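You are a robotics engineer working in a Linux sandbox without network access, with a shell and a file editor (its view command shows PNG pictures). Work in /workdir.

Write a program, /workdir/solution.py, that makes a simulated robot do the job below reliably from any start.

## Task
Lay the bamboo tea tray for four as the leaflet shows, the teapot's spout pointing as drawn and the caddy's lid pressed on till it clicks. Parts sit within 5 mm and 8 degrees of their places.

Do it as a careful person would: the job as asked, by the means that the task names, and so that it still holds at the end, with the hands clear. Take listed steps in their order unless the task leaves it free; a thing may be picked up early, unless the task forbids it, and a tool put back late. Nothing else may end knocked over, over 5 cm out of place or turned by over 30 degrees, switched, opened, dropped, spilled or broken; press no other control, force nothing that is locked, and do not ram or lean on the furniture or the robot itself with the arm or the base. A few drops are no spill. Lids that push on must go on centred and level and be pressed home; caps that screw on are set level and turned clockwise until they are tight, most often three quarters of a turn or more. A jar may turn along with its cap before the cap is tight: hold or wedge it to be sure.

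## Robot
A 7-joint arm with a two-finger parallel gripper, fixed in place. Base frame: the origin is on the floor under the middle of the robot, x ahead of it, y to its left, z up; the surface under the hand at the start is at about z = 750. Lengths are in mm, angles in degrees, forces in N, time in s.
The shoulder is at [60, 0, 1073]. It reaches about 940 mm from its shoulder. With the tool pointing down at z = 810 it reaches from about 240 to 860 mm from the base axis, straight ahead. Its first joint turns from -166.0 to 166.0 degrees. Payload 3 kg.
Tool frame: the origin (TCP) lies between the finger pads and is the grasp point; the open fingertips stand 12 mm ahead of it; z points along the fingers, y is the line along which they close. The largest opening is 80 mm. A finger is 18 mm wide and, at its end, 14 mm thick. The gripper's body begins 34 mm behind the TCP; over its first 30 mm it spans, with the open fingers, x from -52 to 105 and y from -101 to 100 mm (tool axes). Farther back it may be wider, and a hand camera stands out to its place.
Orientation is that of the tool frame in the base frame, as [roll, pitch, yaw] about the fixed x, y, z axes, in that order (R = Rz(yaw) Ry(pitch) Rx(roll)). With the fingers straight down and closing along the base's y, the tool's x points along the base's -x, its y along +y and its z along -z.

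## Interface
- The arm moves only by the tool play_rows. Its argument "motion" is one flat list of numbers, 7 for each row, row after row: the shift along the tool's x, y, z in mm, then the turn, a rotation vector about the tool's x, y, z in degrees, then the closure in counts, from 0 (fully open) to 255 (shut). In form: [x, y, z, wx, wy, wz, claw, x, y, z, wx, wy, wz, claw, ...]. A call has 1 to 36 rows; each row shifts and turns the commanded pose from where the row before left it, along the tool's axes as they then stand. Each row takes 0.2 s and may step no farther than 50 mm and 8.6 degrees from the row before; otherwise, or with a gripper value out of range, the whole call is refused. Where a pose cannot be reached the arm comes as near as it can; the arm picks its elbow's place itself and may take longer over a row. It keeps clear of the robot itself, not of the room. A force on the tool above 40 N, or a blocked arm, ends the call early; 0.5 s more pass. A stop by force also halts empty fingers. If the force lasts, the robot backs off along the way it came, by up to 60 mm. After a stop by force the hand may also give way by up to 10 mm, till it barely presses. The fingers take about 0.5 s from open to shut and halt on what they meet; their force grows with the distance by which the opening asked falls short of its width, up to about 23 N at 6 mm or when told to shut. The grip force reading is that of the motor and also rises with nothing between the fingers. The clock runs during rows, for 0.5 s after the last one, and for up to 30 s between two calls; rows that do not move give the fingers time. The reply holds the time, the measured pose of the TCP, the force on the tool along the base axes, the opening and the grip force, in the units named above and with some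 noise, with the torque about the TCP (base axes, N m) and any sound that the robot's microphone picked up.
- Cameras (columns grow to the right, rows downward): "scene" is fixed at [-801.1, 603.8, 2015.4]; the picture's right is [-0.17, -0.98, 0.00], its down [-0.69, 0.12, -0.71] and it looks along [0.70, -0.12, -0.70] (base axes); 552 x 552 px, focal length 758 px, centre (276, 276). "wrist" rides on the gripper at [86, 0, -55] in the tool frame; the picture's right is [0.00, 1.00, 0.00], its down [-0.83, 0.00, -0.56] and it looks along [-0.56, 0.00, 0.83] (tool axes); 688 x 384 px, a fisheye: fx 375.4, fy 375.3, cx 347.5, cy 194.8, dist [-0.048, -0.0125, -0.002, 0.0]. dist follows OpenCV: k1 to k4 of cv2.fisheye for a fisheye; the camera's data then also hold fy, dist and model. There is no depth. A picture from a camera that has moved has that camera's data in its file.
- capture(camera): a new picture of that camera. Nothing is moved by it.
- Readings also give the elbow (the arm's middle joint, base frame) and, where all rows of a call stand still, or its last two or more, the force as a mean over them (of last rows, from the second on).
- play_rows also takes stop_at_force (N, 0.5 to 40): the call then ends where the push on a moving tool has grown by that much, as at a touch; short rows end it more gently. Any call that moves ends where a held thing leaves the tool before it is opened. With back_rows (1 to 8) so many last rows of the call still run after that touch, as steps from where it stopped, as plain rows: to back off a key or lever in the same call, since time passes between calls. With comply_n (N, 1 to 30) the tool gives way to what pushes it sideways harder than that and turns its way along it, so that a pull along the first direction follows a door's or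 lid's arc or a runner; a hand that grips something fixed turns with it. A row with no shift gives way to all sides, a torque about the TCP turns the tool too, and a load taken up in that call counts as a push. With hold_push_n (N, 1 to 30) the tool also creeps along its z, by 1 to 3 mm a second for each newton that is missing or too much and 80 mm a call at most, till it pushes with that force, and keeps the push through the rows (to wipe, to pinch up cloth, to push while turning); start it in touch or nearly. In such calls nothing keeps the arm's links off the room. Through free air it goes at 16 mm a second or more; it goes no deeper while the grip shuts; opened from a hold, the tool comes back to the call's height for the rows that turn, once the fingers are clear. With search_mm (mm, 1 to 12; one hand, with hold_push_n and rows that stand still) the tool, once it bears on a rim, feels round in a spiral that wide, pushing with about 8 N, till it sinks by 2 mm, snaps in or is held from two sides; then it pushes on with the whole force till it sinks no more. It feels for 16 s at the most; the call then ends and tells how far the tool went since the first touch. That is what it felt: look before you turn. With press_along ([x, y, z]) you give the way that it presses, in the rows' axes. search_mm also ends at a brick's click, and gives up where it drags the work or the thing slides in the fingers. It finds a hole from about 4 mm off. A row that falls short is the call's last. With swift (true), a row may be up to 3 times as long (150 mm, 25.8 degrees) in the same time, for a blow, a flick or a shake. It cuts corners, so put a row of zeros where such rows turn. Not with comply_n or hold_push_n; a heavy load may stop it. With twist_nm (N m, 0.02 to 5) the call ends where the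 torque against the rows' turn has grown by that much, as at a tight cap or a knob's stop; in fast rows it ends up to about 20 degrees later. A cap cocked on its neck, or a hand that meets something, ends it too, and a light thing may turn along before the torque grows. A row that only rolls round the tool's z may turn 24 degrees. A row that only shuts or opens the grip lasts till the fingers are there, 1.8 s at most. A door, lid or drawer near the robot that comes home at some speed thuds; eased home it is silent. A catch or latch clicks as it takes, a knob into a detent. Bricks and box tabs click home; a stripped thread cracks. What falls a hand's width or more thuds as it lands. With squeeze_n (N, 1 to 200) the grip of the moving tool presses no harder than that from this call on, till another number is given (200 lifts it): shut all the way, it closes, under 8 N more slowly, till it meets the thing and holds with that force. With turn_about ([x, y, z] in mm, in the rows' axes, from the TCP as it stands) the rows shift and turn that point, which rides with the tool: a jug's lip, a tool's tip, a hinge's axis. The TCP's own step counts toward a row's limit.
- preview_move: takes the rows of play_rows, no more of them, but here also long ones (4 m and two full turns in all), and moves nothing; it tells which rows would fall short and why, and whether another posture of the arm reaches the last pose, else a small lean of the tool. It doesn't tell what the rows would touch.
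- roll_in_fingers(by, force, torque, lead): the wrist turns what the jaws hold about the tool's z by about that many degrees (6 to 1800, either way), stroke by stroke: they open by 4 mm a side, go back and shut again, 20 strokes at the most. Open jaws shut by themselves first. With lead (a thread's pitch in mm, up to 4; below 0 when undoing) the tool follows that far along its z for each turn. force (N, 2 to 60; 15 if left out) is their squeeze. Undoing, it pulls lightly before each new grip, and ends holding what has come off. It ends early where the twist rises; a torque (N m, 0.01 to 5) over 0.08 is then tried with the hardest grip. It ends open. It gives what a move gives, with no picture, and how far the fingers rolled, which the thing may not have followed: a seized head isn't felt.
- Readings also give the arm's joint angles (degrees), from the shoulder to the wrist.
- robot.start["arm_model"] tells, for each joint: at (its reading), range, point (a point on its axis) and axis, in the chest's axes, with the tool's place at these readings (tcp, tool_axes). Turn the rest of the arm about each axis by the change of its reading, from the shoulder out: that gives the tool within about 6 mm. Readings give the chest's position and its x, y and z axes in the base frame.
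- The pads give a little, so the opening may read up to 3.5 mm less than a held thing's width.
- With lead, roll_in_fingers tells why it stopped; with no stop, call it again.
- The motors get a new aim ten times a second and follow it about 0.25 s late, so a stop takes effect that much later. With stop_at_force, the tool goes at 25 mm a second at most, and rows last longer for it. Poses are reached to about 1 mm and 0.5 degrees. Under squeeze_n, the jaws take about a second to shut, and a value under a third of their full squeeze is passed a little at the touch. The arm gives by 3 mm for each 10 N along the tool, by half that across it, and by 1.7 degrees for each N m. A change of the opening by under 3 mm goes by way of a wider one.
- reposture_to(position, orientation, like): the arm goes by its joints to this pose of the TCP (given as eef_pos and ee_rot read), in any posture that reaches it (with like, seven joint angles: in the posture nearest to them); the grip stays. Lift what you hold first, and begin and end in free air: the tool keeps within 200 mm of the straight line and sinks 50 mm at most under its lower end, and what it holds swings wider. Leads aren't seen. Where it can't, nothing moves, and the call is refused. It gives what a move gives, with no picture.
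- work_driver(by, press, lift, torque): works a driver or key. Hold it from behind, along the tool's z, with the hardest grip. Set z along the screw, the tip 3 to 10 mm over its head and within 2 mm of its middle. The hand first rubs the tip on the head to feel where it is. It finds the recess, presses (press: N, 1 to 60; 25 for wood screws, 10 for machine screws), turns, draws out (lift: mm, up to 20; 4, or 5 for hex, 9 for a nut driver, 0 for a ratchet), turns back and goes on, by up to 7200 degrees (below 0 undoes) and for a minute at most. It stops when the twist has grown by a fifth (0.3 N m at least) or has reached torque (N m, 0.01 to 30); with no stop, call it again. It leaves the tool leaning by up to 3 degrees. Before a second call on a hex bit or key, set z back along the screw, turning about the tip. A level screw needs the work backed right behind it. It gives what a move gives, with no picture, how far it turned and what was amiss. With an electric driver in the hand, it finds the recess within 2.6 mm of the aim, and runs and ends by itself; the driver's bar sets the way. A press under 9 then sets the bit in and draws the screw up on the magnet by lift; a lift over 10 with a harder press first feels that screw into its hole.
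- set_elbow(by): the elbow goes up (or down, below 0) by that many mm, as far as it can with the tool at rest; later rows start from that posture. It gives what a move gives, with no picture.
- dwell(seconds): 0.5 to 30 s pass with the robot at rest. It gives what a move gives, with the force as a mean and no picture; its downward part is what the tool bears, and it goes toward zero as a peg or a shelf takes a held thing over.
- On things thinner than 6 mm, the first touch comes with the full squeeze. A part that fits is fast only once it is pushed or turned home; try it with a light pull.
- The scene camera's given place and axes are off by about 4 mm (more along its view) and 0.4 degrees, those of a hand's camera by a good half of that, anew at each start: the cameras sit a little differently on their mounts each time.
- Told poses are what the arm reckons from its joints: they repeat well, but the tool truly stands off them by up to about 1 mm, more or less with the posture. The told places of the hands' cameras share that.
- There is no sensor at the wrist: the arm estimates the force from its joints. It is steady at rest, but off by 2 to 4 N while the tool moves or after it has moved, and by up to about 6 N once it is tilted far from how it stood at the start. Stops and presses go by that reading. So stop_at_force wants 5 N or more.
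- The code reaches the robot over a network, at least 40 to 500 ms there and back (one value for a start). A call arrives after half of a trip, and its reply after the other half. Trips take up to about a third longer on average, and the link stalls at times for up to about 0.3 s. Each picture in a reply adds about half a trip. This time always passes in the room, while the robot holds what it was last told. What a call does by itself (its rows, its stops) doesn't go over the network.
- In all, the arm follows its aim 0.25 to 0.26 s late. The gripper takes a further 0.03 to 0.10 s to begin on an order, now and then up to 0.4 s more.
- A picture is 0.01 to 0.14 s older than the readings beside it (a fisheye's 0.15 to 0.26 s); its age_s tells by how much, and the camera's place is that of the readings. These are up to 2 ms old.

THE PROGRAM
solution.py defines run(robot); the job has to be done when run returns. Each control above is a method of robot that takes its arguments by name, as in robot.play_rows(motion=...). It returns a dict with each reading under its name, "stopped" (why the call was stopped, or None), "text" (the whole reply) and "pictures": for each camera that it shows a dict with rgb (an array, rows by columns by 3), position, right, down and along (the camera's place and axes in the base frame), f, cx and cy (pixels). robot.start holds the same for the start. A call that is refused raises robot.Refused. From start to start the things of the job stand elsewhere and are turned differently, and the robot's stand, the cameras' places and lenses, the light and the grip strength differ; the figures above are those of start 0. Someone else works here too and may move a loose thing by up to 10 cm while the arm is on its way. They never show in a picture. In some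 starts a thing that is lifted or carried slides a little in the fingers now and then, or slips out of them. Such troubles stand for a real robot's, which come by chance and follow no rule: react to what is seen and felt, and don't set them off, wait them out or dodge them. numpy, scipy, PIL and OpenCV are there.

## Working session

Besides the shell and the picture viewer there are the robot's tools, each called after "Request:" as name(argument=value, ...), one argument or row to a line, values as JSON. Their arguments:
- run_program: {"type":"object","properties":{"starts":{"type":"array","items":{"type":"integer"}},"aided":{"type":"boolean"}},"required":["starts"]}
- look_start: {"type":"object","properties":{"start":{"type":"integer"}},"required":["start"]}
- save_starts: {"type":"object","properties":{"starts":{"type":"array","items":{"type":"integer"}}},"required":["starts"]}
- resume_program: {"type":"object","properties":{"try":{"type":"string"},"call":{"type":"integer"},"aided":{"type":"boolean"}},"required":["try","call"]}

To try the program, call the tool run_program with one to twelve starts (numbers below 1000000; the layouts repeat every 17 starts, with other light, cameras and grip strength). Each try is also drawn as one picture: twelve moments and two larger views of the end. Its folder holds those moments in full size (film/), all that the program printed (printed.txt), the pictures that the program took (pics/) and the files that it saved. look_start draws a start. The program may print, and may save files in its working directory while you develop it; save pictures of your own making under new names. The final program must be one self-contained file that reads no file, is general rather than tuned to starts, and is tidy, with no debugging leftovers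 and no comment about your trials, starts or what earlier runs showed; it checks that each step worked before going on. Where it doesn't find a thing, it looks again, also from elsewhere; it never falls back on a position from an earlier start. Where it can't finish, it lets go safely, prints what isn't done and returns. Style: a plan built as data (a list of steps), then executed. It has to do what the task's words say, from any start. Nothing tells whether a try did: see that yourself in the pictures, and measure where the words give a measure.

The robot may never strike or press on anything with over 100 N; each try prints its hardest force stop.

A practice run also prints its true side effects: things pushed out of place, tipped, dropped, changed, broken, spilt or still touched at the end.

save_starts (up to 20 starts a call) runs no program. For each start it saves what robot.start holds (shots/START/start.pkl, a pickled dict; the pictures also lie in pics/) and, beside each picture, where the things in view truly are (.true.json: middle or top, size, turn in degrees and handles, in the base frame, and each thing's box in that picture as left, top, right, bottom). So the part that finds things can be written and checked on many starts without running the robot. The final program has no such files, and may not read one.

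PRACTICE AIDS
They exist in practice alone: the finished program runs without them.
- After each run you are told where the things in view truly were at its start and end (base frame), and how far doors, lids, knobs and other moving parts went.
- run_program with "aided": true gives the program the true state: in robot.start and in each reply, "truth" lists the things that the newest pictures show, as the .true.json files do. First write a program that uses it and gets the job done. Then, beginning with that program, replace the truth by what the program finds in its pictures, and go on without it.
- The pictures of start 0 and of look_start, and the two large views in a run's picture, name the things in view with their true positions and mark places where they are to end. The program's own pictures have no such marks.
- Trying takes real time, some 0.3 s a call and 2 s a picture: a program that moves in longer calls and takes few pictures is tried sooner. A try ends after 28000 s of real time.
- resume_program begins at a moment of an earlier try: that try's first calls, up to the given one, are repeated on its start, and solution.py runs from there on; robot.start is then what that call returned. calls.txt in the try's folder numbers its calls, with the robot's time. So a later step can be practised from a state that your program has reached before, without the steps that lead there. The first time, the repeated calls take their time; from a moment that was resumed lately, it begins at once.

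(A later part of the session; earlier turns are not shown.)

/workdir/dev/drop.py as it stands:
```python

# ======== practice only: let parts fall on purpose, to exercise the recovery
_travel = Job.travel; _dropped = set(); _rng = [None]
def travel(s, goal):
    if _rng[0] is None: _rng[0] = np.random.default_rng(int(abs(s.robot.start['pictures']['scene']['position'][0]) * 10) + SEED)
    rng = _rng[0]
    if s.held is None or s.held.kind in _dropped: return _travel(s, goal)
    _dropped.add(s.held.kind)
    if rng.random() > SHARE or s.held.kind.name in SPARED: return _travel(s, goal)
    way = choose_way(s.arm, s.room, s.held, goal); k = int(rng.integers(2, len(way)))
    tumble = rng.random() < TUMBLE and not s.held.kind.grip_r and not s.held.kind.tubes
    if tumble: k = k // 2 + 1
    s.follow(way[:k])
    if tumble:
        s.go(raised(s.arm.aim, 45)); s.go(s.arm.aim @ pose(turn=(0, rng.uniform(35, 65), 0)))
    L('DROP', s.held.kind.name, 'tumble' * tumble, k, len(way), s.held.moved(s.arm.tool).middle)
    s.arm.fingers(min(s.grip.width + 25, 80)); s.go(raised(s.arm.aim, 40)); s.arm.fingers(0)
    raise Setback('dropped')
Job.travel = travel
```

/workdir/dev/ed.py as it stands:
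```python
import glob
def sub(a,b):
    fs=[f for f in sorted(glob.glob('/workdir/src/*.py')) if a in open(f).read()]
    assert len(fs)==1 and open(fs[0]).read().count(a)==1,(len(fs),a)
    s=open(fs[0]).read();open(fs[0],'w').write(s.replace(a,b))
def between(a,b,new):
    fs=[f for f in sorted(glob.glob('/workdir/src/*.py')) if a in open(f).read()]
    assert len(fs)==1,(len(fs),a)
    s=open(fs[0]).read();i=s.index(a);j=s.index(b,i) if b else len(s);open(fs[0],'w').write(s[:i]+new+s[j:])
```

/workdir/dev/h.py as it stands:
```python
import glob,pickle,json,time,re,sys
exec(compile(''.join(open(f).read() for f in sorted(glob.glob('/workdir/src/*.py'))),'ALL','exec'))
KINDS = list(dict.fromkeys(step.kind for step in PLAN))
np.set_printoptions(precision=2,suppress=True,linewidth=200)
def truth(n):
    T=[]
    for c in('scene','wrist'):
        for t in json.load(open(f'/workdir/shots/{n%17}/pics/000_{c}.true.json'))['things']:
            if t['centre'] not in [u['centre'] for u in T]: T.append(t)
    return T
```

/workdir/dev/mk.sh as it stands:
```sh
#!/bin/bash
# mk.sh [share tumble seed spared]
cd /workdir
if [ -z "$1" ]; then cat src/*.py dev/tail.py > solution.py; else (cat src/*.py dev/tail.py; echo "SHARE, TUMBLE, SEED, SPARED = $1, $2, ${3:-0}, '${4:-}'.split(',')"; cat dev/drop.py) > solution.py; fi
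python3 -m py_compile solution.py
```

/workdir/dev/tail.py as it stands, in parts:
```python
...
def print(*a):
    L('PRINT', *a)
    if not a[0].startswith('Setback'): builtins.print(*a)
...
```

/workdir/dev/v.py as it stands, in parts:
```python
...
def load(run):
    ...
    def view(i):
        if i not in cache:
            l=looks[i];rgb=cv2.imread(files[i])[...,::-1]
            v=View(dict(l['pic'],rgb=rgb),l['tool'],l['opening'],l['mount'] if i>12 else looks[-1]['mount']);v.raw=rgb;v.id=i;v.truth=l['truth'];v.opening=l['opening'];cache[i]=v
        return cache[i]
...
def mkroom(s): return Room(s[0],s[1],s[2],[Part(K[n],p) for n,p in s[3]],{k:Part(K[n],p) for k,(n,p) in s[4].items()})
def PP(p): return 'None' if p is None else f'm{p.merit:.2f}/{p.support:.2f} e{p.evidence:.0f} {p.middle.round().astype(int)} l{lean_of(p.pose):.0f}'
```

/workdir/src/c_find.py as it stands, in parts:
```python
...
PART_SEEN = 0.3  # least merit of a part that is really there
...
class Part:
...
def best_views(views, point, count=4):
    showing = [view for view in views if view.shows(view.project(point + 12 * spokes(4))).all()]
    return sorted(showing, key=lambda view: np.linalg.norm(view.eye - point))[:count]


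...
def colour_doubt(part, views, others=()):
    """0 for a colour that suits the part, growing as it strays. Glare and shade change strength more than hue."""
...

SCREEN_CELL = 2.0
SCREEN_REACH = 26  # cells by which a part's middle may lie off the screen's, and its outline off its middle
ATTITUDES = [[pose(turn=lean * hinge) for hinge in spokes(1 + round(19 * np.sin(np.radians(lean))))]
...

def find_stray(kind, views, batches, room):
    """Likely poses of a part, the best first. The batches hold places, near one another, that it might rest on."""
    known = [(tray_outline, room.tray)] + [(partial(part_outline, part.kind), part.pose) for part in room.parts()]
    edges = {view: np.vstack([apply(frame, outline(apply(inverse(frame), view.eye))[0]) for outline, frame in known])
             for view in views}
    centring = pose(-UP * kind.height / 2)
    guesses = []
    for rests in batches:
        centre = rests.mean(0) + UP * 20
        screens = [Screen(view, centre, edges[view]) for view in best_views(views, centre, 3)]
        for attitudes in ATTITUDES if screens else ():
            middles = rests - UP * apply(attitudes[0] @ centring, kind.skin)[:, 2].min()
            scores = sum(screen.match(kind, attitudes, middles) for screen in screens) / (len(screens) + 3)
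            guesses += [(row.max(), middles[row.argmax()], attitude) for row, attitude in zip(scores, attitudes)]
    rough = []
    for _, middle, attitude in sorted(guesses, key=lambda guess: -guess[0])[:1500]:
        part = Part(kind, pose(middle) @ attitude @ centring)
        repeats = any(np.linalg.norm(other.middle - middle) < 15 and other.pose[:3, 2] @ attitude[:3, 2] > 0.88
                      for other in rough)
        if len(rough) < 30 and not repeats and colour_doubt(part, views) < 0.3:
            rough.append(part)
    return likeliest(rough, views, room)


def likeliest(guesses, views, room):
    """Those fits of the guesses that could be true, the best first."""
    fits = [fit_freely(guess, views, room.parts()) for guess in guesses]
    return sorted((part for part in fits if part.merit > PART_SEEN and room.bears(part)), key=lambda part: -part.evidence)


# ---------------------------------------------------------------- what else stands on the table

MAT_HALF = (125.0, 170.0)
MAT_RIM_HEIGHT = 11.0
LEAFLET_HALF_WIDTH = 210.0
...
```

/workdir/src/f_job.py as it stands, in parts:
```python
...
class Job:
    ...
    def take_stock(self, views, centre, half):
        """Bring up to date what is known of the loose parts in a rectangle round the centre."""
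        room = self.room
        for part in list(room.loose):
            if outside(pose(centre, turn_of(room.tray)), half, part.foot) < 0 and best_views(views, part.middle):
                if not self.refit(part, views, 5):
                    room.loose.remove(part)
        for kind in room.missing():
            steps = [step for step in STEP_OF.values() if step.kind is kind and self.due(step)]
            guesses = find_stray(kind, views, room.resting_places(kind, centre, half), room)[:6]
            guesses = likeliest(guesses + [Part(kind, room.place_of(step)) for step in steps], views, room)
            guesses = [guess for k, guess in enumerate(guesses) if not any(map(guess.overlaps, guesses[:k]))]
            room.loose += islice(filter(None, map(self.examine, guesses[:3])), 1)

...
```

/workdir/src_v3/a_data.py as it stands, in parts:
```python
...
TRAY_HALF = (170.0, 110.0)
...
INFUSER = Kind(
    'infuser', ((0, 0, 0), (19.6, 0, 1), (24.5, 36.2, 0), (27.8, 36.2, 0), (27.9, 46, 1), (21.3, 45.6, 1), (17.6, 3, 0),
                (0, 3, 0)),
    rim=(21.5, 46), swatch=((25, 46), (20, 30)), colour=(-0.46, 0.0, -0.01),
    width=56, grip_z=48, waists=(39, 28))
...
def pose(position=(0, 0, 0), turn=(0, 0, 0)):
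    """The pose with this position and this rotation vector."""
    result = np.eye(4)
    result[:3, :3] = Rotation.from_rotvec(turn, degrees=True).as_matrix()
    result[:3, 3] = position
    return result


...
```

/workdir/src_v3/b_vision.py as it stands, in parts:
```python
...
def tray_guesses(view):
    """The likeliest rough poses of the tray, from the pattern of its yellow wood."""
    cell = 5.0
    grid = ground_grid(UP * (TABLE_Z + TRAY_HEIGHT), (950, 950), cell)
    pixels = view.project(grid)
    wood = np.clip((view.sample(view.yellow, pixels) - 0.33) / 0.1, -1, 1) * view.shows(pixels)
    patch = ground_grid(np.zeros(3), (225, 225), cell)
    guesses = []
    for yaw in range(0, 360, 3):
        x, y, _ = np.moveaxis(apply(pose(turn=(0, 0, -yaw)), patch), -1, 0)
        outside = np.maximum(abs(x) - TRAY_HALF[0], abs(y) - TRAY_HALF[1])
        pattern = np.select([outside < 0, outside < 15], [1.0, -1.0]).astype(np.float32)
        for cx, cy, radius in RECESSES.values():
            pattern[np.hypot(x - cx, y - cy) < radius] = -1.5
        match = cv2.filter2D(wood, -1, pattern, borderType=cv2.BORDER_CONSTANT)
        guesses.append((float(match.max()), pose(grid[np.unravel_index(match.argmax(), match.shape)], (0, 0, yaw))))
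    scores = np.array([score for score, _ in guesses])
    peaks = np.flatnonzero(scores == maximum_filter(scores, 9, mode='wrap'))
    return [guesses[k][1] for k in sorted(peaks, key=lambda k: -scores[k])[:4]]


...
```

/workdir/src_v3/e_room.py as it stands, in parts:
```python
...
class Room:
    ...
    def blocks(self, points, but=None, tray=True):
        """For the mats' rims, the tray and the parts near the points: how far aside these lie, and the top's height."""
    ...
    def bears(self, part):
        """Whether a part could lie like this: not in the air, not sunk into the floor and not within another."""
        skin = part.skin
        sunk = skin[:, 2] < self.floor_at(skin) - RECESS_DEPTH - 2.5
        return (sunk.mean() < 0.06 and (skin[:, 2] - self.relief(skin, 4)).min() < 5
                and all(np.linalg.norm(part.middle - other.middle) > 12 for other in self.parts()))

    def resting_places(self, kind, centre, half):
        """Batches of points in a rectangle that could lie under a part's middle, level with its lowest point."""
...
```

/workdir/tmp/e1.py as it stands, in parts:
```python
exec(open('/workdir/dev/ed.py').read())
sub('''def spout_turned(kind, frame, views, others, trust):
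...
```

```bash
cd /workdir && cat > tmp/e2.py <<'EOF'
exec(open('/workdir/dev/ed.py').read())
between("    for _, middle, attitude in sorted(guesses, key=lambda guess: -guess[0])[:1500]:","    return likeliest(rough, views, room)",
'''    for _, middle, attitude in sorted(guesses, key=lambda guess: -guess[0])[:3000]:
        part = Part(kind, pose(middle) @ attitude @ centring)
        alike = [other.pose[:3, 2] @ attitude[:3, 2] for other in rough if np.linalg.norm(other.middle - middle) < 18]
        if (len(alike) < 3 or len(rough) < 25) and max(alike, default=0) < 0.88 and colour_doubt(part, views) < 0.3:
            rough.append(part)
        if len(rough) == 80:
            break
''')
sub('''    return sorted((part for part in fits if part.merit > PART_SEEN and room.bears(part)), key=lambda part: -part.evidence)
''','''    fits = [part for part in fits if part.merit > PART_SEEN and room.bears(part)]
    return sorted(fits, key=lambda part: -part.evidence)
''')
EOF
python3 tmp/e2.py; cat > tmp/s23.py <<'EOF'
exec(open('/workdir/dev/v.py').read())
run='runs/015_start43';view,fits,looks=load(run)
R=[r for r in pickle.load(open(run+'/rooms.pkl','rb')) if r[0]=='stock'];c=np.array([383,354,779.]);T=[]
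for r in R[2:8]:
    room=mkroom(r[2]);V=[view(r[1]+k) for k in range(r[3])];print(r[1],r[3],r[4],r[5],len(best_views(V,c)))
    t=time.time();G=find_stray(INFUSER,V,room.resting_places(INFUSER,r[4],r[5]),room);print(round(time.time()-t),[PP(p) for p in G[:6]])
EOF
python3 tmp/s23.py; grep -n "stray\|examined\|PRINT" runs/015_start43/log.txt | cut -c1-200 | sed -n 8,40p
```

```text
44 3 [490.6 288.  770. ] (150, 150) 3
13 ['m0.55/0.55 e29 [658 173 839] l38', 'm0.48/0.48 e23 [618 175 868] l39', 'm0.35/0.35 e19 [309 201 772] l66', 'm0.39/0.39 e14 [314 127 783] l113']
56 3 [372.6 109.1 770. ] (150, 150) 1
11 ['m0.31/0.31 e19 [435 219 787] l115', 'm0.30/0.30 e17 [301  46 775] l90', 'm0.32/0.32 e16 [378 278 793] l59', 'm0.38/0.38 e9 [380 280 796] l122']
62 10 [573.05  83.42 781.84] (660, 340) 4
65 ['m0.33/0.33 e26 [529 259 810] l131', 'm0.36/0.36 e24 [288 780 776] l90', 'm0.31/0.31 e22 [540 286 787] l49', 'm0.33/0.33 e15 [343 468 778] l96']
77 3 [591.3 172.4 770. ] (150, 150) 2
13 ['m0.49/0.52 e23 [761  46 783] l134', 'm0.38/0.38 e23 [764 190 782] l54', 'm0.34/0.34 e18 [753 175 787] l126', 'm0.32/0.33 e15 [639 352 794] l127', 'm0.33/0.33 e14 [764 202 789] l126', 'm0.36/0.49 e9 [743  -8 789] l136']
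86 10 [573.37  83.43 782.16] (660, 340) 4
61 ['m0.31/0.33 e37 [894 174 779] l36', 'm0.30/0.30 e19 [539 260 809] l131', 'm0.34/0.34 e18 [357 -60 788] l145']
104 3 [591.7 173.1 770. ] (150, 150) 2
15 ['m0.38/0.38 e21 [764 190 782] l54', 'm0.34/0.34 e19 [757 169 780] l54', 'm0.34/0.34 e19 [759 188 788] l126', 'm0.46/0.46 e18 [768  68 781] l46', 'm0.45/0.54 e17 [741  -7 790] l134', 'm0.35/0.35 e16 [404 298 774] l56']
116:  examined infuser m0.57 e127 [423. 438. 777.] l0 TRUE {('infuser', 422.0, 438.0, 777.0, 0)}
137:PRINT Setback: dropped.
148:  stray v44+3 9s infuser m0.55 e29 [658. 173. 839.] l38; infuser m0.48 e23 [618. 175. 868.] l39
155:  stray v47+3 1s 
156:  examined None TRUE set()
160:  stray v50+3 1s 
161:  examined None TRUE {('pot dish', 616.0, 181.0, 786.0, 0), ('teapot', 616.0, 180.0, 811.0, 0)}
165:  stray v53+3 1s 
166:  examined None TRUE set()
175:  stray v56+3 8s infuser m0.31 e19 [435. 219. 787.] l115; infuser m0.30 e17 [301.  46. 775.] l90
179:  stray v59+3 1s 
180:  examined None TRUE set()
205:  stray v62+10 51s infuser m0.33 e26 [529. 259. 810.] l131; infuser m0.31 e22 [540. 286. 787.] l49
209:  stray v72+3 1s 
210:  examined None TRUE set()
212:PRINT Setback: the infuser was not found.
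220:  stray v77+3 12s infuser m0.38 e23 [764. 190. 782.] l54; infuser m0.32 e15 [639. 352. 794.] l127
224:  stray v80+3 1s 
225:  examined None TRUE set()
229:  stray v83+3 1s 
230:  examined None TRUE set()
257:  stray v86+10 51s infuser m0.31 e37 [894. 174. 779.] l36; infuser m0.30 e19 [539. 260. 809.] l131
261:  stray v96+3 1s 
262:  examined None TRUE set()
267:  stray v99+3 1s 
268:  examined None TRUE set()
270:PRINT Setback: the infuser was not found.
278:  stray v104+3 13s infuser m0.38 e21 [764. 190. 782.] l54; infuser m0.34 e19 [757. 169. 780.] l54
282:  stray v107+3 2s 
283:  examined None TRUE set()
311:  stray v110+10 59s infuser m0.33 e25 [540. 259. 811.] l131; infuser m0.31 e21 [558. 259. 811.] l131
315:  stray v120+3 1s 
316:  examined None TRUE set()
```

```bash
cd /workdir && cat > tmp/e3.py <<'EOF'
exec(open('/workdir/dev/ed.py').read())
sub('''def find_stray(kind, views, batches, room):
    """Likely poses of a part, the best first. The batches hold places, near one another, that it might rest on."""
''','''def rough_strays(kind, views, batches, room):
    """Guesses at a part's pose, the best first. The batches hold places, near one another, that it might rest on."""
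''')
between("    for _, middle, attitude in sorted(guesses, key=lambda guess: -guess[0])[:3000]:","def likeliest",
'''    for _, middle, attitude in sorted(guesses, key=lambda guess: -guess[0])[:3000]:
        part = Part(kind, pose(middle) @ attitude @ centring)
        repeats = any(axis @ attitude[:3, 2] > 0.88 and np.linalg.norm(at - middle) < 15 for at, axis in rough)
        if not repeats and colour_doubt(part, views) < 0.3:
            rough.append((middle, attitude[:3, 2]))
            yield part


''')
sub('''

# ---------------------------------------------------------------- what else stands on the table
''','''

def find_stray(kind, views, batches, room, rounds=1):
    """Likely poses of a part, the best first. Each round fits more guesses, till one of them is plainly right."""
    guesses, found = rough_strays(kind, views, batches, room), []
    for _ in range(rounds):
        found += likeliest(islice(guesses, 30), views, room)
        if any(part.evidence > PLAINLY_SEEN for part in found):
            break
    return sorted(found, key=lambda part: -part.evidence)


# ---------------------------------------------------------------- what else stands on the table
''')
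sub("SCREEN_CELL = 2.0\n","PLAINLY_SEEN = 80  # evidence at which a search ends\nSCREEN_CELL = 2.0\n")
sub("room.resting_places(kind, centre, half), room)[:6]","room.resting_places(kind, centre, half), room, 14)[:12]")
EOF
python3 tmp/e3.py; sed -i 's/r\[5\]),room);print(round/r[5]),room,14);print(round/; s/R\[2:8\]/R[2:7:2]/' tmp/s23.py; python3 tmp/s23.py
```

```text
44 3 [490.6 288.  770. ] (150, 150) 3
23 ['m0.55/0.55 e29 [658 173 839] l38', 'm0.48/0.48 e23 [618 175 868] l39', 'm0.35/0.35 e19 [309 201 772] l66', 'm0.43/0.43 e18 [311 162 777] l90', 'm0.36/0.36 e17 [306 457 772] l75', 'm0.43/0.43 e16 [310 112 775] l67']
62 10 [573.05  83.42 781.84] (660, 340) 4
70 ['m0.42/0.42 e67 [383 354 778] l80', 'm0.52/0.52 e34 [885 590 781] l89', 'm0.41/0.41 e33 [291 774 772] l90', 'm0.36/0.36 e30 [306 734 776] l102', 'm0.33/0.33 e26 [529 259 810] l131', 'm0.36/0.36 e24 [288 780 776] l90']
86 10 [573.37  83.43 782.16] (660, 340) 4
68 ['m0.41/0.41 e64 [383 355 778] l80', 'm0.31/0.33 e37 [894 174 779] l36', 'm0.53/0.53 e34 [881 587 778] l89', 'm0.37/0.37 e31 [305 735 774] l103', 'm0.30/0.30 e19 [539 260 809] l131', 'm0.34/0.34 e18 [357 -60 788] l145']
```

```bash
cd /workdir && cat src/*.py > tmp/final.py && awk 'length>120{print FILENAME": "FNR": "length": "$0}' tmp/final.py; python3 -m pyflakes tmp/final.py 2>&1 | head; python3 -m pycodestyle --max-line-length=120 tmp/final.py 2>&1 | head -20; python3 - <<'EOF'
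import ast,re,collections
s=open('/workdir/tmp/final.py').read();t=ast.parse(s)
c=collections.Counter(re.findall(r'[A-Za-z_]\w*',s))
names=set()
for n in ast.walk(t):
    if isinstance(n,(ast.FunctionDef,ast.ClassDef)): names.add(n.name)
    elif isinstance(n,ast.Name) and isinstance(n.ctx,ast.Store): names.add(n.id)
    elif isinstance(n,ast.alias): names.add(n.asname or n.name)
    elif isinstance(n,ast.arg): names.add(n.arg)
    elif isinstance(n,ast.Attribute) and isinstance(n.ctx,ast.Store): names.add(n.attr)
print([n for n in names if c[n]<2])
top={n.name for n in t.body if isinstance(n,(ast.FunctionDef,ast.ClassDef))}
for f in ast.walk(t):
    if isinstance(f,ast.FunctionDef):
        st={n.id for n in ast.walk(f) if isinstance(n,ast.Name) and isinstance(n.ctx,ast.Store)}|{a.arg for a in f.args.args}
        ld={n.id for n in ast.walk(f) if isinstance(n,ast.Name) and isinstance(n.ctx,ast.Load)}
        if st-ld-{'_','self'}: print(f.name,'unused',st-ld-{'_','self'})
        if st&top: print(f.name,'shadows',st&top)
EOF
grep -n -B3 "^# -----" tmp/final.py | head -80; wc tmp/final.py
```

```text
tmp/final.py: 462: 122:     """For choosing among poses that show more or less outline: points add to it if they fit about as well as the rest."""
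tmp/final.py: 1178: 121:         """The least distance of the points from the leaflet and the blocks. Heights are known best, and count double."""
python3.13: No module named pyflakes
python3.13: No module named pycodestyle
[]
tray_guesses shadows {'outside'}
17-from scipy.sparse.csgraph import dijkstra
18-from scipy.spatial.transform import Rotation
19-
20:# ---------------------------------------------------------------- the tea set
--
138-BLUE_CUP = replace(CUP, name='blue cup', colour=(-0.65, -0.2, -0.26))
139-YELLOW_CUP = replace(CUP, name='yellow cup', colour=(-0.52, 0.16, 0.45))
140-
141:# ---------------------------------------------------------------- the plan
--
173-]
174-STEP_OF = {step.part: step for step in PLAN if step.action == 'lay'}
175-
176:# ---------------------------------------------------------------- geometry
--
248-    return np.stack([x, y, np.zeros_like(x)], -1) + centre
249-
250-
251:# ---------------------------------------------------------------- pictures
--
359-        return points, gain, strength, offsets + EDGE_STEP * np.clip(between, -0.5, 0.5)
360-
361-
362:# ---------------------------------------------------------------- outlines
--
453-    return clear
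454-
455-
456:# ---------------------------------------------------------------- fitting
--
530-    return Fit(frame @ offset, float(support.mean()), len(support))
531-
532-
533:# ---------------------------------------------------------------- finding the tray
--
590-    return tray, mount, float(support.mean())
591-
592-
593:# ---------------------------------------------------------------- finding the parts
--
773-    return found
774-
775-
776:# ---------------------------------------------------------------- finding a part that may lie in any way
--
868-    return sorted(found, key=lambda part: -part.evidence)
869-
870-
871:# ---------------------------------------------------------------- what else stands on the table
--
921-    return standing(*best)
922-
923-
924:# ---------------------------------------------------------------- the arm
--
1090-        self.aim, self.rests = self.tool, []
1091-
1092-
1093:# ---------------------------------------------------------------- keeping clear
--
1224-                        if possible[k:k + 10].any())
1225-
1226-
1227:# ---------------------------------------------------------------- choosing a way
--
1311-    return min(ways, key=lambda way: sum(not arm.reaches(tool) for tool in way))
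1312-
1313-
1314:# ---------------------------------------------------------------- choosing a grip
--
1422-    return best[1]
1423-
1424-
1425:# ---------------------------------------------------------------- the job
 1912 11729 93651 tmp/final.py
```

```bash
cd /workdir && cat > tmp/e4.py <<'EOF'
exec(open('/workdir/dev/ed.py').read())
sub('"""For choosing among poses that show more or less outline: points add to it if they fit about as well as the rest."""','"""For choosing among poses that show more or less outline: points add to it if they fit as the rest do."""')
sub('"""The least distance of the points from the leaflet and the blocks. Heights are known best, and count double."""','"""The points\' least distance from the leaflet and the blocks. Heights are known best, and count double."""')
sub('''        outside = np.maximum(abs(x) - TRAY_HALF[0], abs(y) - TRAY_HALF[1])
        pattern = np.select([outside < 0, outside < 15]''','''        beyond = np.maximum(abs(x) - TRAY_HALF[0], abs(y) - TRAY_HALF[1])
        pattern = np.select([beyond < 0, beyond < 15]''')
EOF
python3 tmp/e4.py; bash dev/mk.sh; ls runs/016_start102; df -h /workdir | tail -1; du -sh runs
```

```text
calls.txt
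dev.pkl
film
film.png
log.txt
pics
printed.txt
rooms.pkl
solution.py
/dev/vda        252G  3.4G   78G   5% /
2.0G	runs
```

Request:
run_program(
  starts=[200,201,202,203,204,205,206,207,208,209,210,211],
)

```text
start 200: the program ran to its end; ended at 696 s after 344 calls; force stops 0; side effects: none; picture: runs/017_start200/film.png
truly, at the start (base frame, mm): bamboo tea tray middle [623.0, 134.0, 766.0], turned -90.0 degrees; pot dish middle [469.0, 419.0, 762.0], turned -72.0 degrees; teapot middle [578.0, 492.0, 782.0], turned -90.0 degrees; infuser middle [555.0, 616.0, 773.0], turned 106.0 degrees; teapot lid middle [651.0, 359.0, 769.0], turned -67.0 degrees; tea pitcher middle [698.0, 458.0, 785.0], turned 126.0 degrees; tea strainer middle [659.0, 655.0, 760.0], turned 77.0 degrees; tea caddy middle [714.0, -384.0, 781.0], turned -85.0 degrees; coaster middle [437.0, 36.0, 756.0], turned 27.0 degrees; tea cup middle [621.0, -288.0, 771.0], turned -163.0 degrees; coaster middle [520.0, -94.0, 760.0], turned 176.0 degrees; tea cup middle [664.0, -91.0, 771.0], turned 129.0 degrees; coaster middle [431.0, -340.0, 756.0], turned -180.0 degrees; tea cup middle [621.0, -386.0, 767.0], turned -166.0 degrees; coaster middle [555.0, -202.0, 760.0], turned -13.0 degrees; tea cup middle [775.0, -47.0, 767.0], turned -88.0 degrees
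truly, at the end (base frame, mm): bamboo tea tray middle [623.0, 134.0, 766.0], turned -90.0 degrees; pot dish middle [666.0, 232.0, 786.0], turned -112.0 degrees; teapot middle [666.0, 231.0, 811.0], turned -91.0 degrees; infuser middle [666.0, 233.0, 827.0], turned 76.0 degrees; teapot lid middle [667.0, 233.0, 858.0], turned -97.0 degrees; tea pitcher middle [671.0, 104.0, 809.0], turned 96.0 degrees; tea strainer middle [672.0, 104.0, 842.0], turned -143.0 degrees; tea caddy middle [672.0, 14.0, 809.0], turned -55.0 degrees; coaster middle [560.0, 257.0, 784.0], turned 47.0 degrees; tea cup middle [559.0, 257.0, 804.0], turned -102.0 degrees; coaster middle [559.0, 175.0, 784.0], turned -63.0 degrees; tea cup middle [560.0, 175.0, 804.0], turned -161.0 degrees; coaster middle [559.0, 11.0, 784.0], turned -59.0 degrees; tea cup middle [560.0, 93.0, 804.0], turned -116.0 degrees; coaster middle [559.0, 92.0, 784.0], turned -23.0 degrees; tea cup middle [559.0, 11.0, 804.0], turned -88.0 degrees
The tray is laid for four.

start 201: the program ran to its end; ended at 612 s after 342 calls; force stops 0; side effects: none; picture: runs/017_start201/film.png
truly, at the start (base frame, mm): bamboo tea tray middle [487.0, 394.0, 766.0], turned -45.0 degrees; pot dish middle [202.0, 474.0, 762.0], turned -45.0 degrees; teapot middle [202.0, 615.0, 782.0], turned -45.0 degrees; infuser middle [296.0, 517.0, 777.0], turned 78.0 degrees; teapot lid middle [152.0, 773.0, 765.0], turned -142.0 degrees; tea pitcher middle [386.0, 739.0, 781.0], turned 40.0 degrees; tea strainer middle [342.0, 620.0, 764.0], turned -4.0 degrees; tea caddy middle [803.0, 194.0, 785.0], turned 151.0 degrees; coaster middle [598.0, 181.0, 760.0], turned -133.0 degrees; tea cup middle [733.0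, 231.0, 771.0], turned 51.0 degrees; coaster middle [527.0, 99.0, 760.0], turned -56.0 degrees; tea cup middle [712.0, 312.0, 771.0], turned -127.0 degrees; coaster middle [703.0, 79.0, 760.0], turned 48.0 degrees; tea cup middle [387.0, 224.0, 767.0], turned -109.0 degrees; coaster middle [778.0, -38.0, 756.0], turned -116.0 degrees; tea cup middle [885.0, 103.0, 767.0], turned 89.0 degrees
truly, at the end (base frame, mm): bamboo tea tray middle [487.0, 394.0, 766.0], turned -45.0 degrees; pot dish middle [449.0, 494.0, 786.0], turned -71.0 degrees; teapot middle [450.0, 493.0, 811.0], turned -45.0 degrees; infuser middle [449.0, 495.0, 827.0], turned 63.0 degrees; teapot lid middle [449.0, 495.0, 858.0], turned -177.0 degrees; tea pitcher middle [542.0, 406.0, 809.0], turned 15.0 degrees; tea strainer middle [543.0, 407.0, 842.0], turned -29.0 degrees; tea caddy middle [607.0, 344.0, 809.0], turned 166.0 degrees; coaster middle [355.0, 435.0, 784.0], turned -28.0 degrees; tea cup middle [355.0, 435.0, 804.0], turned 96.0 degrees; coaster middle [413.0, 377.0, 784.0], turned -1.0 degrees; tea cup middle [413.0, 377.0, 804.0], turned -31.0 degrees; coaster middle [472.0, 319.0, 784.0], turned 42.0 degrees; tea cup middle [472.0, 320.0, 804.0], turned -104.0 degrees; coaster middle [529.0, 262.0, 784.0], turned -121.0 degrees; tea cup middle [529.0, 263.0, 804.0], turned -57.0 degrees
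The tray is laid for four.

start 202: the program ran to its end; ended at 632 s after 343 calls; force stops 0; side effects: none; picture: runs/017_start202/film.png
truly, at the start (base frame, mm): bamboo tea tray middle [487.0, 323.0, 766.0], turned -45.0 degrees; pot dish middle [202.0, 403.0, 762.0], turned -45.0 degrees; teapot middle [186.0, 592.0, 782.0], turned -36.0 degrees; infuser middle [104.0, 513.0, 777.0], turned -30.0 degrees; teapot lid middle [293.0, 461.0, 769.0], turned -45.0 degrees; tea pitcher middle [492.0, 654.0, 781.0], turned 115.0 degrees; tea strainer middle [237.0, 780.0, 760.0], turned 24.0 degrees; tea caddy middle [745.0, 116.0, 785.0], turned 65.0 degrees; coaster middle [464.0, 112.0, 756.0], turned -105.0 degrees; tea cup middle [824.0, 3.0, 767.0], turned -85.0 degrees; coaster middle [597.0, -20.0, 760.0], turned -45.0 degrees; tea cup middle [819.0, 245.0, 767.0], turned 144.0 degrees; coaster middle [761.0, -116.0, 756.0], turned -118.0 degrees; tea cup middle [720.0, -35.0, 771.0], turned -53.0 degrees; coaster middle [351.0, 197.0, 756.0], turned -154.0 degrees; tea cup middle [712.0, 200.0, 771.0], turned 150.0 degrees
truly, at the end (base frame, mm): bamboo tea tray middle [487.0, 323.0, 766.0], turned -45.0 degrees; pot dish middle [448.0, 423.0, 786.0], turned -70.0 degrees; teapot middle [450.0, 422.0, 811.0], turned -45.0 degrees; infuser middle [448.0, 424.0, 827.0], turned -65.0 degrees; teapot lid middle [449.0, 424.0, 858.0], turned -60.0 degrees; tea pitcher middle [542.0, 336.0, 809.0], turned 119.0 degrees; tea strainer middle [543.0, 336.0, 842.0], turned -21.0 degrees; tea caddy middle [607.0, 273.0, 809.0], turned 81.0 degrees; coaster middle [414.0, 307.0, 784.0], turned -99.0 degrees; tea cup middle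 [355.0, 366.0, 804.0], turned -30.0 degrees; coaster middle [471.0, 249.0, 784.0], turned -70.0 degrees; tea cup middle [413.0, 307.0, 804.0], turned 169.0 degrees; coaster middle [529.0, 192.0, 784.0], turned -112.0 degrees; tea cup middle [470.0, 249.0, 804.0], turned -18.0 degrees; coaster middle [355.0, 365.0, 784.0], turned -139.0 degrees; tea cup middle [529.0, 191.0, 804.0], turned 155.0 degrees
The tray is laid for four.

start 203: the program ran to its end; ended at 721 s after 346 calls; force stops 0; side effects: none; picture: runs/017_start203/film.png
truly, at the start (base frame, mm): bamboo tea tray middle [381.0, 359.0, 766.0], turned -45.0 degrees; pot dish middle [146.0, 330.0, 758.0], turned -112.0 degrees; teapot middle [100.0, 576.0, 782.0], turned 127.0 degrees; infuser middle [0.0, 491.0, 777.0], turned 40.0 degrees; teapot lid middle [186.0, 496.0, 769.0], turned -45.0 degrees; tea pitcher middle [160.0, 645.0, 785.0], turned 138.0 degrees; tea strainer middle [247.0, 748.0, 760.0], turned 32.0 degrees; tea caddy middle [785.0, 50.0, 781.0], turned -126.0 degrees; coaster middle [415.0, 60.0, 760.0], turned -44.0 degrees; tea cup middle [671.0, 95.0, 771.0], turned 72.0 degrees; coaster middle [614.0, -129.0, 756.0], turned -165.0 degrees; tea cup middle [802.0, 179.0, 767.0], turned -133.0 degrees; coaster middle [533.0, -54.0, 760.0], turned -44.0 degrees; tea cup middle [593.0, -6.0, 771.0], turned 157.0 degrees; coaster middle [515.0, 96.0, 760.0], turned 71.0 degrees; tea cup middle [610.0, 245.0, 771.0], turned -34.0 degrees
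truly, at the end (base frame, mm): bamboo tea tray middle [381.0, 359.0, 766.0], turned -45.0 degrees; pot dish middle [342.0, 458.0, 786.0], turned -76.0 degrees; teapot middle [342.0, 459.0, 811.0], turned -46.0 degrees; infuser middle [342.0, 460.0, 827.0], turned 5.0 degrees; teapot lid middle [342.0, 461.0, 858.0], turned -49.0 degrees; tea pitcher middle [436.0, 371.0, 809.0], turned 103.0 degrees; tea strainer middle [437.0, 371.0, 842.0], turned -2.0 degrees; tea caddy middle [501.0, 309.0, 809.0], turned -101.0 degrees; coaster middle [249.0, 400.0, 784.0], turned 12.0 degrees; tea cup middle [249.0, 401.0, 804.0], turned 127.0 degrees; coaster middle [423.0, 226.0, 784.0], turned -150.0 degrees; tea cup middle [307.0, 343.0, 804.0], turned -97.0 degrees; coaster middle [365.0, 285.0, 784.0], turned -28.0 degrees; tea cup middle [366.0, 285.0, 804.0], turned -157.0 degrees; coaster middle [307.0, 343.0, 784.0], turned 126.0 degrees; tea cup middle [423.0, 227.0, 804.0], turned -39.0 degrees
The tray is laid for four.

start 204: the program ran to its end; ended at 701 s after 365 calls; force stops 0; side effects: none; picture: runs/017_start204/film.png
truly, at the start (base frame, mm): bamboo tea tray middle [416.0, 394.0, 766.0], turned -45.0 degrees; pot dish middle [149.0, 369.0, 758.0], turned 176.0 degrees; teapot middle [118.0, 621.0, 782.0], turned -48.0 degrees; infuser middle [23.0, 570.0, 777.0], turned -48.0 degrees; teapot lid middle [82.0, 465.0, 769.0], turned 33.0 degrees; tea pitcher middle [326.0, 727.0, 781.0], turned 149.0 degrees; tea strainer middle [221.0, 666.0, 764.0], turned -153.0 degrees; tea caddy middle [804.0, 256.0, 781.0], turned -58.0 degrees; coaster middle [272.0, 271.0, 756.0], turned 28.0 degrees; tea cup middle [730.0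, 306.0, 767.0], turned -131.0 degrees; coaster middle [665.0, 71.0, 760.0], turned -130.0 degrees; tea cup middle [588.0, 229.0, 771.0], turned -45.0 degrees; coaster middle [360.0, 171.0, 756.0], turned -156.0 degrees; tea cup middle [706.0, 132.0, 771.0], turned -139.0 degrees; coaster middle [517.0, 42.0, 760.0], turned 81.0 degrees; tea cup middle [813.0, 68.0, 767.0], turned 46.0 degrees
truly, at the end (base frame, mm): bamboo tea tray middle [417.0, 394.0, 766.0], turned -45.0 degrees; pot dish middle [379.0, 494.0, 786.0], turned -148.0 degrees; teapot middle [378.0, 493.0, 811.0], turned -45.0 degrees; infuser middle [378.0, 495.0, 827.0], turned -93.0 degrees; teapot lid middle [379.0, 495.0, 858.0], turned -2.0 degrees; tea pitcher middle [472.0, 406.0, 809.0], turned 145.0 degrees; tea strainer middle [473.0, 407.0, 842.0], turned 172.0 degrees; tea caddy middle [536.0, 343.0, 809.0], turned -43.0 degrees; coaster middle [284.0, 436.0, 784.0], turned 34.0 degrees; tea cup middle [285.0, 436.0, 804.0], turned -96.0 degrees; coaster middle [459.0, 262.0, 784.0], turned -75.0 degrees; tea cup middle [342.0, 377.0, 804.0], turned -50.0 degrees; coaster middle [342.0, 378.0, 784.0], turned -111.0 degrees; tea cup middle [401.0, 320.0, 804.0], turned -114.0 degrees; coaster middle [400.0, 320.0, 784.0], turned 56.0 degrees; tea cup middle [458.0, 262.0, 804.0], turned 81.0 degrees
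The tray is laid for four.

start 205: the program ran to its end; ended at 653 s after 340 calls; force stops 0; side effects: none; picture: runs/017_start205/film.png
truly, at the start (base frame, mm): bamboo tea tray middle [477.0, 443.0, 766.0], turned -45.0 degrees; pot dish middle [139.0, 525.0, 762.0], turned -52.0 degrees; teapot middle [167.0, 651.0, 782.0], turned -45.0 degrees; infuser middle [83.0, 758.0, 773.0], turned 111.0 degrees; teapot lid middle [232.0, 385.0, 765.0], turned -80.0 degrees; tea pitcher middle [252.0, 706.0, 785.0], turned -173.0 degrees; tea strainer middle [405.0, 752.0, 760.0], turned -54.0 degrees; tea caddy middle [790.0, 346.0, 781.0], turned -87.0 degrees; coaster middle [765.0, 46.0, 756.0], turned -145.0 degrees; tea cup middle [734.0, 255.0, 771.0], turned -132.0 degrees; coaster middle [503.0, 157.0, 760.0], turned 28.0 degrees; tea cup middle [789.0, 212.0, 771.0], turned -39.0 degrees; coaster middle [369.0, 273.0, 756.0], turned -65.0 degrees; tea cup middle [624.0, 28.0, 771.0], turned -49.0 degrees; coaster middle [616.0, 190.0, 760.0], turned 49.0 degrees; tea cup middle [656.0, 281.0, 771.0], turned -117.0 degrees
truly, at the end (base frame, mm): bamboo tea tray middle [477.0, 443.0, 766.0], turned -45.0 degrees; pot dish middle [438.0, 542.0, 786.0], turned -25.0 degrees; teapot middle [439.0, 541.0, 811.0], turned -45.0 degrees; infuser middle [438.0, 543.0, 827.0], turned 76.0 degrees; teapot lid middle [439.0, 543.0, 858.0], turned -95.0 degrees; tea pitcher middle [532.0, 456.0, 809.0], turned 153.0 degrees; tea strainer middle [533.0, 457.0, 842.0], turned 122.0 degrees; tea caddy middle [598.0, 393.0, 809.0], turned -92.0 degrees; coaster middle [520.0, 311.0, 784.0], turned -120.0 degrees; tea cup middle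 [345.0, 483.0, 804.0], turned -77.0 degrees; coaster middle [403.0, 427.0, 784.0], turned 84.0 degrees; tea cup middle [404.0, 426.0, 804.0], turned 16.0 degrees; coaster middle [346.0, 484.0, 784.0], turned -50.0 degrees; tea cup middle [461.0, 369.0, 804.0], turned -3.0 degrees; coaster middle [461.0, 369.0, 784.0], turned 34.0 degrees; tea cup middle [519.0, 311.0, 804.0], turned -71.0 degrees
The tray is laid for four.

start 206: the program ran to its end; ended at 742 s after 387 calls; force stops 0; side effects: none; picture: runs/017_start206/film.png
truly, at the start (base frame, mm): bamboo tea tray middle [526.0, 134.0, 766.0], turned -91.0 degrees; pot dish middle [378.0, 392.0, 762.0], turned -90.0 degrees; teapot middle [478.0, 492.0, 782.0], turned -90.0 degrees; infuser middle [452.0, 629.0, 773.0], turned 143.0 degrees; teapot lid middle [483.0, 369.0, 769.0], turned -90.0 degrees; tea pitcher middle [637.0, 644.0, 781.0], turned -31.0 degrees; tea strainer middle [687.0, 536.0, 760.0], turned 119.0 degrees; tea caddy middle [578.0, -200.0, 785.0], turned -57.0 degrees; coaster middle [350.0, 14.0, 756.0], turned 118.0 degrees; tea cup middle [751.0, -368.0, 767.0], turned 72.0 degrees; coaster middle [474.0, -152.0, 760.0], turned 60.0 degrees; tea cup middle [573.0, -87.0, 771.0], turned -7.0 degrees; coaster middle [430.0, -363.0, 756.0], turned 41.0 degrees; tea cup middle [448.0, -263.0, 771.0], turned 39.0 degrees; coaster middle [385.0, -101.0, 760.0], turned -177.0 degrees; tea cup middle [550.0, -360.0, 767.0], turned -155.0 degrees
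truly, at the end (base frame, mm): bamboo tea tray middle [526.0, 134.0, 766.0], turned -91.0 degrees; pot dish middle [570.0, 232.0, 786.0], turned -101.0 degrees; teapot middle [571.0, 231.0, 811.0], turned -90.0 degrees; infuser middle [571.0, 232.0, 827.0], turned 102.0 degrees; teapot lid middle [571.0, 232.0, 858.0], turned -107.0 degrees; tea pitcher middle [574.0, 104.0, 809.0], turned 118.0 degrees; tea strainer middle [575.0, 105.0, 842.0], turned -61.0 degrees; tea caddy middle [574.0, 14.0, 809.0], turned -37.0 degrees; coaster middle [464.0, 259.0, 784.0], turned 147.0 degrees; tea cup middle [463.0, 258.0, 804.0], turned 131.0 degrees; coaster middle [461.0, 94.0, 784.0], turned 40.0 degrees; tea cup middle [463.0, 176.0, 804.0], turned 60.0 degrees; coaster middle [461.0, 12.0, 784.0], turned 121.0 degrees; tea cup middle [461.0, 94.0, 804.0], turned 88.0 degrees; coaster middle [463.0, 176.0, 784.0], turned -68.0 degrees; tea cup middle [460.0, 12.0, 804.0], turned -115.0 degrees
The tray is laid for four.

start 207: the program ran to its end; ended at 625 s after 349 calls; force stops 0; side effects: none; picture: runs/017_start207/film.png
truly, at the start (base frame, mm): bamboo tea tray middle [601.0, 79.0, 766.0], turned -92.0 degrees; pot dish middle [423.0, 335.0, 762.0], turned -87.0 degrees; teapot middle [494.0, 593.0, 778.0], turned -91.0 degrees; infuser middle [376.0, 486.0, 777.0], turned 40.0 degrees; teapot lid middle [527.0, 405.0, 769.0], turned -71.0 degrees; tea pitcher middle [620.0, 436.0, 785.0], turned 168.0 degrees; tea strainer middle [745.0, 512.0, 760.0], turned 80.0 degrees; tea caddy middle [612.0, -300.0, 785.0], turned -122.0 degrees; coaster middle [397.0, 107.0, 756.0], turned -51.0 degrees; tea cup middle [821.0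, -384.0, 767.0], turned 17.0 degrees; coaster middle [492.0, -191.0, 760.0], turned 159.0 degrees; tea cup middle [745.0, -208.0, 767.0], turned 25.0 degrees; coaster middle [400.0, -37.0, 756.0], turned -92.0 degrees; tea cup middle [489.0, -303.0, 771.0], turned -18.0 degrees; coaster middle [524.0, -434.0, 756.0], turned -133.0 degrees; tea cup middle [582.0, -166.0, 771.0], turned -126.0 degrees
truly, at the end (base frame, mm): bamboo tea tray middle [602.0, 79.0, 766.0], turned -92.0 degrees; pot dish middle [648.0, 176.0, 786.0], turned -112.0 degrees; teapot middle [649.0, 174.0, 811.0], turned -92.0 degrees; infuser middle [649.0, 175.0, 827.0], turned -2.0 degrees; teapot lid middle [649.0, 175.0, 858.0], turned -94.0 degrees; tea pitcher middle [648.0, 48.0, 809.0], turned 136.0 degrees; tea strainer middle [649.0, 47.0, 842.0], turned -132.0 degrees; tea caddy middle [647.0, -42.0, 809.0], turned -95.0 degrees; coaster middle [543.0, 205.0, 784.0], turned -43.0 degrees; tea cup middle [542.0, 204.0, 804.0], turned -95.0 degrees; coaster middle [537.0, 41.0, 784.0], turned 146.0 degrees; tea cup middle [539.0, 122.0, 804.0], turned 61.0 degrees; coaster middle [540.0, 123.0, 784.0], turned -115.0 degrees; tea cup middle [536.0, 41.0, 804.0], turned 19.0 degrees; coaster middle [534.0, -41.0, 784.0], turned -55.0 degrees; tea cup middle [533.0, -41.0, 804.0], turned -110.0 degrees
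The tray is laid for four.

start 208: the program ran to its end; ended at 670 s after 340 calls; force stops 0; side effects: none; picture: runs/017_start208/film.png
truly, at the start (base frame, mm): bamboo tea tray middle [623.0, 84.0, 766.0], turned -90.0 degrees; pot dish middle [478.0, 342.0, 762.0], turned -90.0 degrees; teapot middle [578.0, 442.0, 782.0], turned -90.0 degrees; infuser middle [580.0, 620.0, 773.0], turned -146.0 degrees; teapot lid middle [474.0, 441.0, 769.0], turned 95.0 degrees; tea pitcher middle [676.0, 450.0, 785.0], turned 137.0 degrees; tea strainer middle [698.0, 342.0, 764.0], turned -19.0 degrees; tea caddy middle [806.0, -246.0, 781.0], turned -168.0 degrees; coaster middle [639.0, -149.0, 760.0], turned -41.0 degrees; tea cup middle [803.0, -76.0, 767.0], turned 103.0 degrees; coaster middle [458.0, -54.0, 756.0], turned -143.0 degrees; tea cup middle [794.0, -171.0, 767.0], turned -99.0 degrees; coaster middle [487.0, -425.0, 756.0], turned -153.0 degrees; tea cup middle [565.0, -295.0, 771.0], turned 138.0 degrees; coaster middle [448.0, 44.0, 756.0], turned 138.0 degrees; tea cup middle [654.0, -232.0, 771.0], turned 109.0 degrees
truly, at the end (base frame, mm): bamboo tea tray middle [623.0, 84.0, 766.0], turned -90.0 degrees; pot dish middle [665.0, 182.0, 786.0], turned -111.0 degrees; teapot middle [666.0, 180.0, 811.0], turned -90.0 degrees; infuser middle [668.0, 182.0, 827.0], turned 175.0 degrees; teapot lid middle [667.0, 182.0, 858.0], turned 65.0 degrees; tea pitcher middle [671.0, 54.0, 809.0], turned 107.0 degrees; tea strainer middle [671.0, 54.0, 842.0], turned -39.0 degrees; tea caddy middle [673.0, -35.0, 809.0], turned -149.0 degrees; coaster middle [560.0, 43.0, 784.0], turned -91.0 degrees; tea cup middle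 [559.0, 207.0, 804.0], turned 113.0 degrees; coaster middle [559.0, 125.0, 784.0], turned -133.0 degrees; tea cup middle [558.0, 125.0, 804.0], turned -59.0 degrees; coaster middle [559.0, -39.0, 784.0], turned -143.0 degrees; tea cup middle [559.0, 43.0, 804.0], turned 168.0 degrees; coaster middle [559.0, 207.0, 784.0], turned 148.0 degrees; tea cup middle [558.0, -38.0, 804.0], turned 129.0 degrees
The tray is laid for four.

start 209: the program ran to its end; ended at 633 s after 340 calls; force stops 0; side effects: none; picture: runs/017_start209/film.png
truly, at the start (base frame, mm): bamboo tea tray middle [416.0, 394.0, 766.0], turned -45.0 degrees; pot dish middle [160.0, 487.0, 762.0], turned -153.0 degrees; teapot middle [40.0, 580.0, 782.0], turned 144.0 degrees; infuser middle [60.0, 792.0, 773.0], turned -70.0 degrees; teapot lid middle [239.0, 560.0, 769.0], turned -148.0 degrees; tea pitcher middle [138.0, 845.0, 781.0], turned 47.0 degrees; tea strainer middle [241.0, 671.0, 764.0], turned -45.0 degrees; tea caddy middle [657.0, 174.0, 785.0], turned 126.0 degrees; coaster middle [281.0, 276.0, 756.0], turned -27.0 degrees; tea cup middle [789.0, 282.0, 767.0], turned -66.0 degrees; coaster middle [767.0, 30.0, 756.0], turned 38.0 degrees; tea cup middle [602.0, 264.0, 771.0], turned -172.0 degrees; coaster middle [386.0, 172.0, 756.0], turned 122.0 degrees; tea cup middle [543.0, 27.0, 771.0], turned 146.0 degrees; coaster middle [691.0, -115.0, 756.0], turned 11.0 degrees; tea cup middle [839.0, 124.0, 767.0], turned -170.0 degrees
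truly, at the end (base frame, mm): bamboo tea tray middle [416.0, 394.0, 766.0], turned -45.0 degrees; pot dish middle [376.0, 493.0, 786.0], turned 152.0 degrees; teapot middle [379.0, 492.0, 811.0], turned -45.0 degrees; infuser middle [378.0, 494.0, 827.0], turned -104.0 degrees; teapot lid middle [378.0, 495.0, 858.0], turned -143.0 degrees; tea pitcher middle [472.0, 407.0, 809.0], turned -158.0 degrees; tea strainer middle [473.0, 407.0, 842.0], turned -80.0 degrees; tea caddy middle [536.0, 344.0, 809.0], turned 155.0 degrees; coaster middle [284.0, 435.0, 784.0], turned -12.0 degrees; tea cup middle [284.0, 436.0, 804.0], turned -16.0 degrees; coaster middle [400.0, 320.0, 784.0], turned 115.0 degrees; tea cup middle [343.0, 378.0, 804.0], turned -107.0 degrees; coaster middle [342.0, 379.0, 784.0], turned 177.0 degrees; tea cup middle [400.0, 321.0, 804.0], turned -169.0 degrees; coaster middle [458.0, 262.0, 784.0], turned 16.0 degrees; tea cup middle [458.0, 262.0, 804.0], turned -146.0 degrees
The tray is laid for four.

start 210: the program ran to its end; ended at 588 s after 342 calls; force stops 0; side effects: none; picture: runs/017_start210/film.png
truly, at the start (base frame, mm): bamboo tea tray middle [416.0, 394.0, 766.0], turned -45.0 degrees; pot dish middle [131.0, 474.0, 762.0], turned -45.0 degrees; teapot middle [-26.0, 666.0, 778.0], turned 171.0 degrees; infuser middle [42.0, 535.0, 777.0], turned 155.0 degrees; teapot lid middle [175.0, 378.0, 765.0], turned 84.0 degrees; tea pitcher middle [181.0, 643.0, 785.0], turned 7.0 degrees; tea strainer middle [259.0, 793.0, 760.0], turned 146.0 degrees; tea caddy middle [779.0, 59.0, 781.0], turned -133.0 degrees; coaster middle [272.0, 282.0, 756.0], turned -20.0 degrees; tea cup middle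 [909.0, 171.0, 767.0], turned -107.0 degrees; coaster middle [373.0, 187.0, 756.0], turned 176.0 degrees; tea cup middle [802.0, 261.0, 767.0], turned -92.0 degrees; coaster middle [584.0, -7.0, 760.0], turned -45.0 degrees; tea cup middle [660.0, 200.0, 771.0], turned 94.0 degrees; coaster middle [729.0, -8.0, 756.0], turned 54.0 degrees; tea cup middle [619.0, 282.0, 771.0], turned 69.0 degrees
truly, at the end (base frame, mm): bamboo tea tray middle [416.0, 394.0, 766.0], turned -45.0 degrees; pot dish middle [378.0, 494.0, 786.0], turned -109.0 degrees; teapot middle [379.0, 492.0, 811.0], turned -45.0 degrees; infuser middle [379.0, 494.0, 827.0], turned 120.0 degrees; teapot lid middle [378.0, 494.0, 858.0], turned 69.0 degrees; tea pitcher middle [472.0, 407.0, 809.0], turned -27.0 degrees; tea strainer middle [473.0, 407.0, 842.0], turned 111.0 degrees; tea caddy middle [537.0, 343.0, 809.0], turned -108.0 degrees; coaster middle [285.0, 435.0, 784.0], turned -5.0 degrees; tea cup middle [285.0, 436.0, 804.0], turned -151.0 degrees; coaster middle [343.0, 377.0, 784.0], turned -139.0 degrees; tea cup middle [342.0, 378.0, 804.0], turned -67.0 degrees; coaster middle [401.0, 320.0, 784.0], turned -40.0 degrees; tea cup middle [401.0, 320.0, 804.0], turned 118.0 degrees; coaster middle [459.0, 262.0, 784.0], turned 50.0 degrees; tea cup middle [459.0, 263.0, 804.0], turned 105.0 degrees
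The tray is laid for four.

start 211: the program ran to its end; ended at 790 s after 376 calls; force stops 0; side effects: none; picture: runs/017_start211/film.png
truly, at the start (base frame, mm): bamboo tea tray middle [580.0, 74.0, 766.0], turned -90.0 degrees; pot dish middle [387.0, 89.0, 758.0], turned 173.0 degrees; teapot middle [528.0, 442.0, 782.0], turned -90.0 degrees; infuser middle [504.0, 563.0, 773.0], turned -106.0 degrees; teapot lid middle [395.0, 369.0, 769.0], turned 112.0 degrees; tea pitcher middle [623.0, 401.0, 785.0], turned -46.0 degrees; tea strainer middle [735.0, 492.0, 760.0], turned -152.0 degrees; tea caddy middle [658.0, -318.0, 785.0], turned -90.0 degrees; coaster middle [471.0, -417.0, 756.0], turned 177.0 degrees; tea cup middle [836.0, -322.0, 767.0], turned -137.0 degrees; coaster middle [580.0, -330.0, 760.0], turned 159.0 degrees; tea cup middle [633.0, -156.0, 771.0], turned -107.0 degrees; coaster middle [408.0, -236.0, 760.0], turned 101.0 degrees; tea cup middle [592.0, -240.0, 771.0], turned 94.0 degrees; coaster middle [514.0, -253.0, 760.0], turned -89.0 degrees; tea cup middle [758.0, -284.0, 767.0], turned -90.0 degrees
truly, at the end (base frame, mm): bamboo tea tray middle [580.0, 74.0, 766.0], turned -90.0 degrees; pot dish middle [623.0, 172.0, 786.0], turned 172.0 degrees; teapot middle [623.0, 171.0, 811.0], turned -90.0 degrees; infuser middle [623.0, 172.0, 827.0], turned -147.0 degrees; teapot lid middle [624.0, 172.0, 858.0], turned 82.0 degrees; tea pitcher middle [628.0, 44.0, 809.0], turned -70.0 degrees; tea strainer middle [630.0, 44.0, 842.0], turned 23.0 degrees; tea caddy middle [630.0, -46.0, 809.0], turned -63.0 degrees; coaster middle [516.0, -49.0, 784.0], turned -173.0 degrees; tea cup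 middle [516.0, 197.0, 804.0], turned 112.0 degrees; coaster middle [516.0, 33.0, 784.0], turned -151.0 degrees; tea cup middle [515.0, 115.0, 804.0], turned -57.0 degrees; coaster middle [516.0, 198.0, 784.0], turned 141.0 degrees; tea cup middle [516.0, 33.0, 804.0], turned 114.0 degrees; coaster middle [516.0, 115.0, 784.0], turned -29.0 degrees; tea cup middle [517.0, -49.0, 804.0], turned -70.0 degrees
The tray is laid for four.
```

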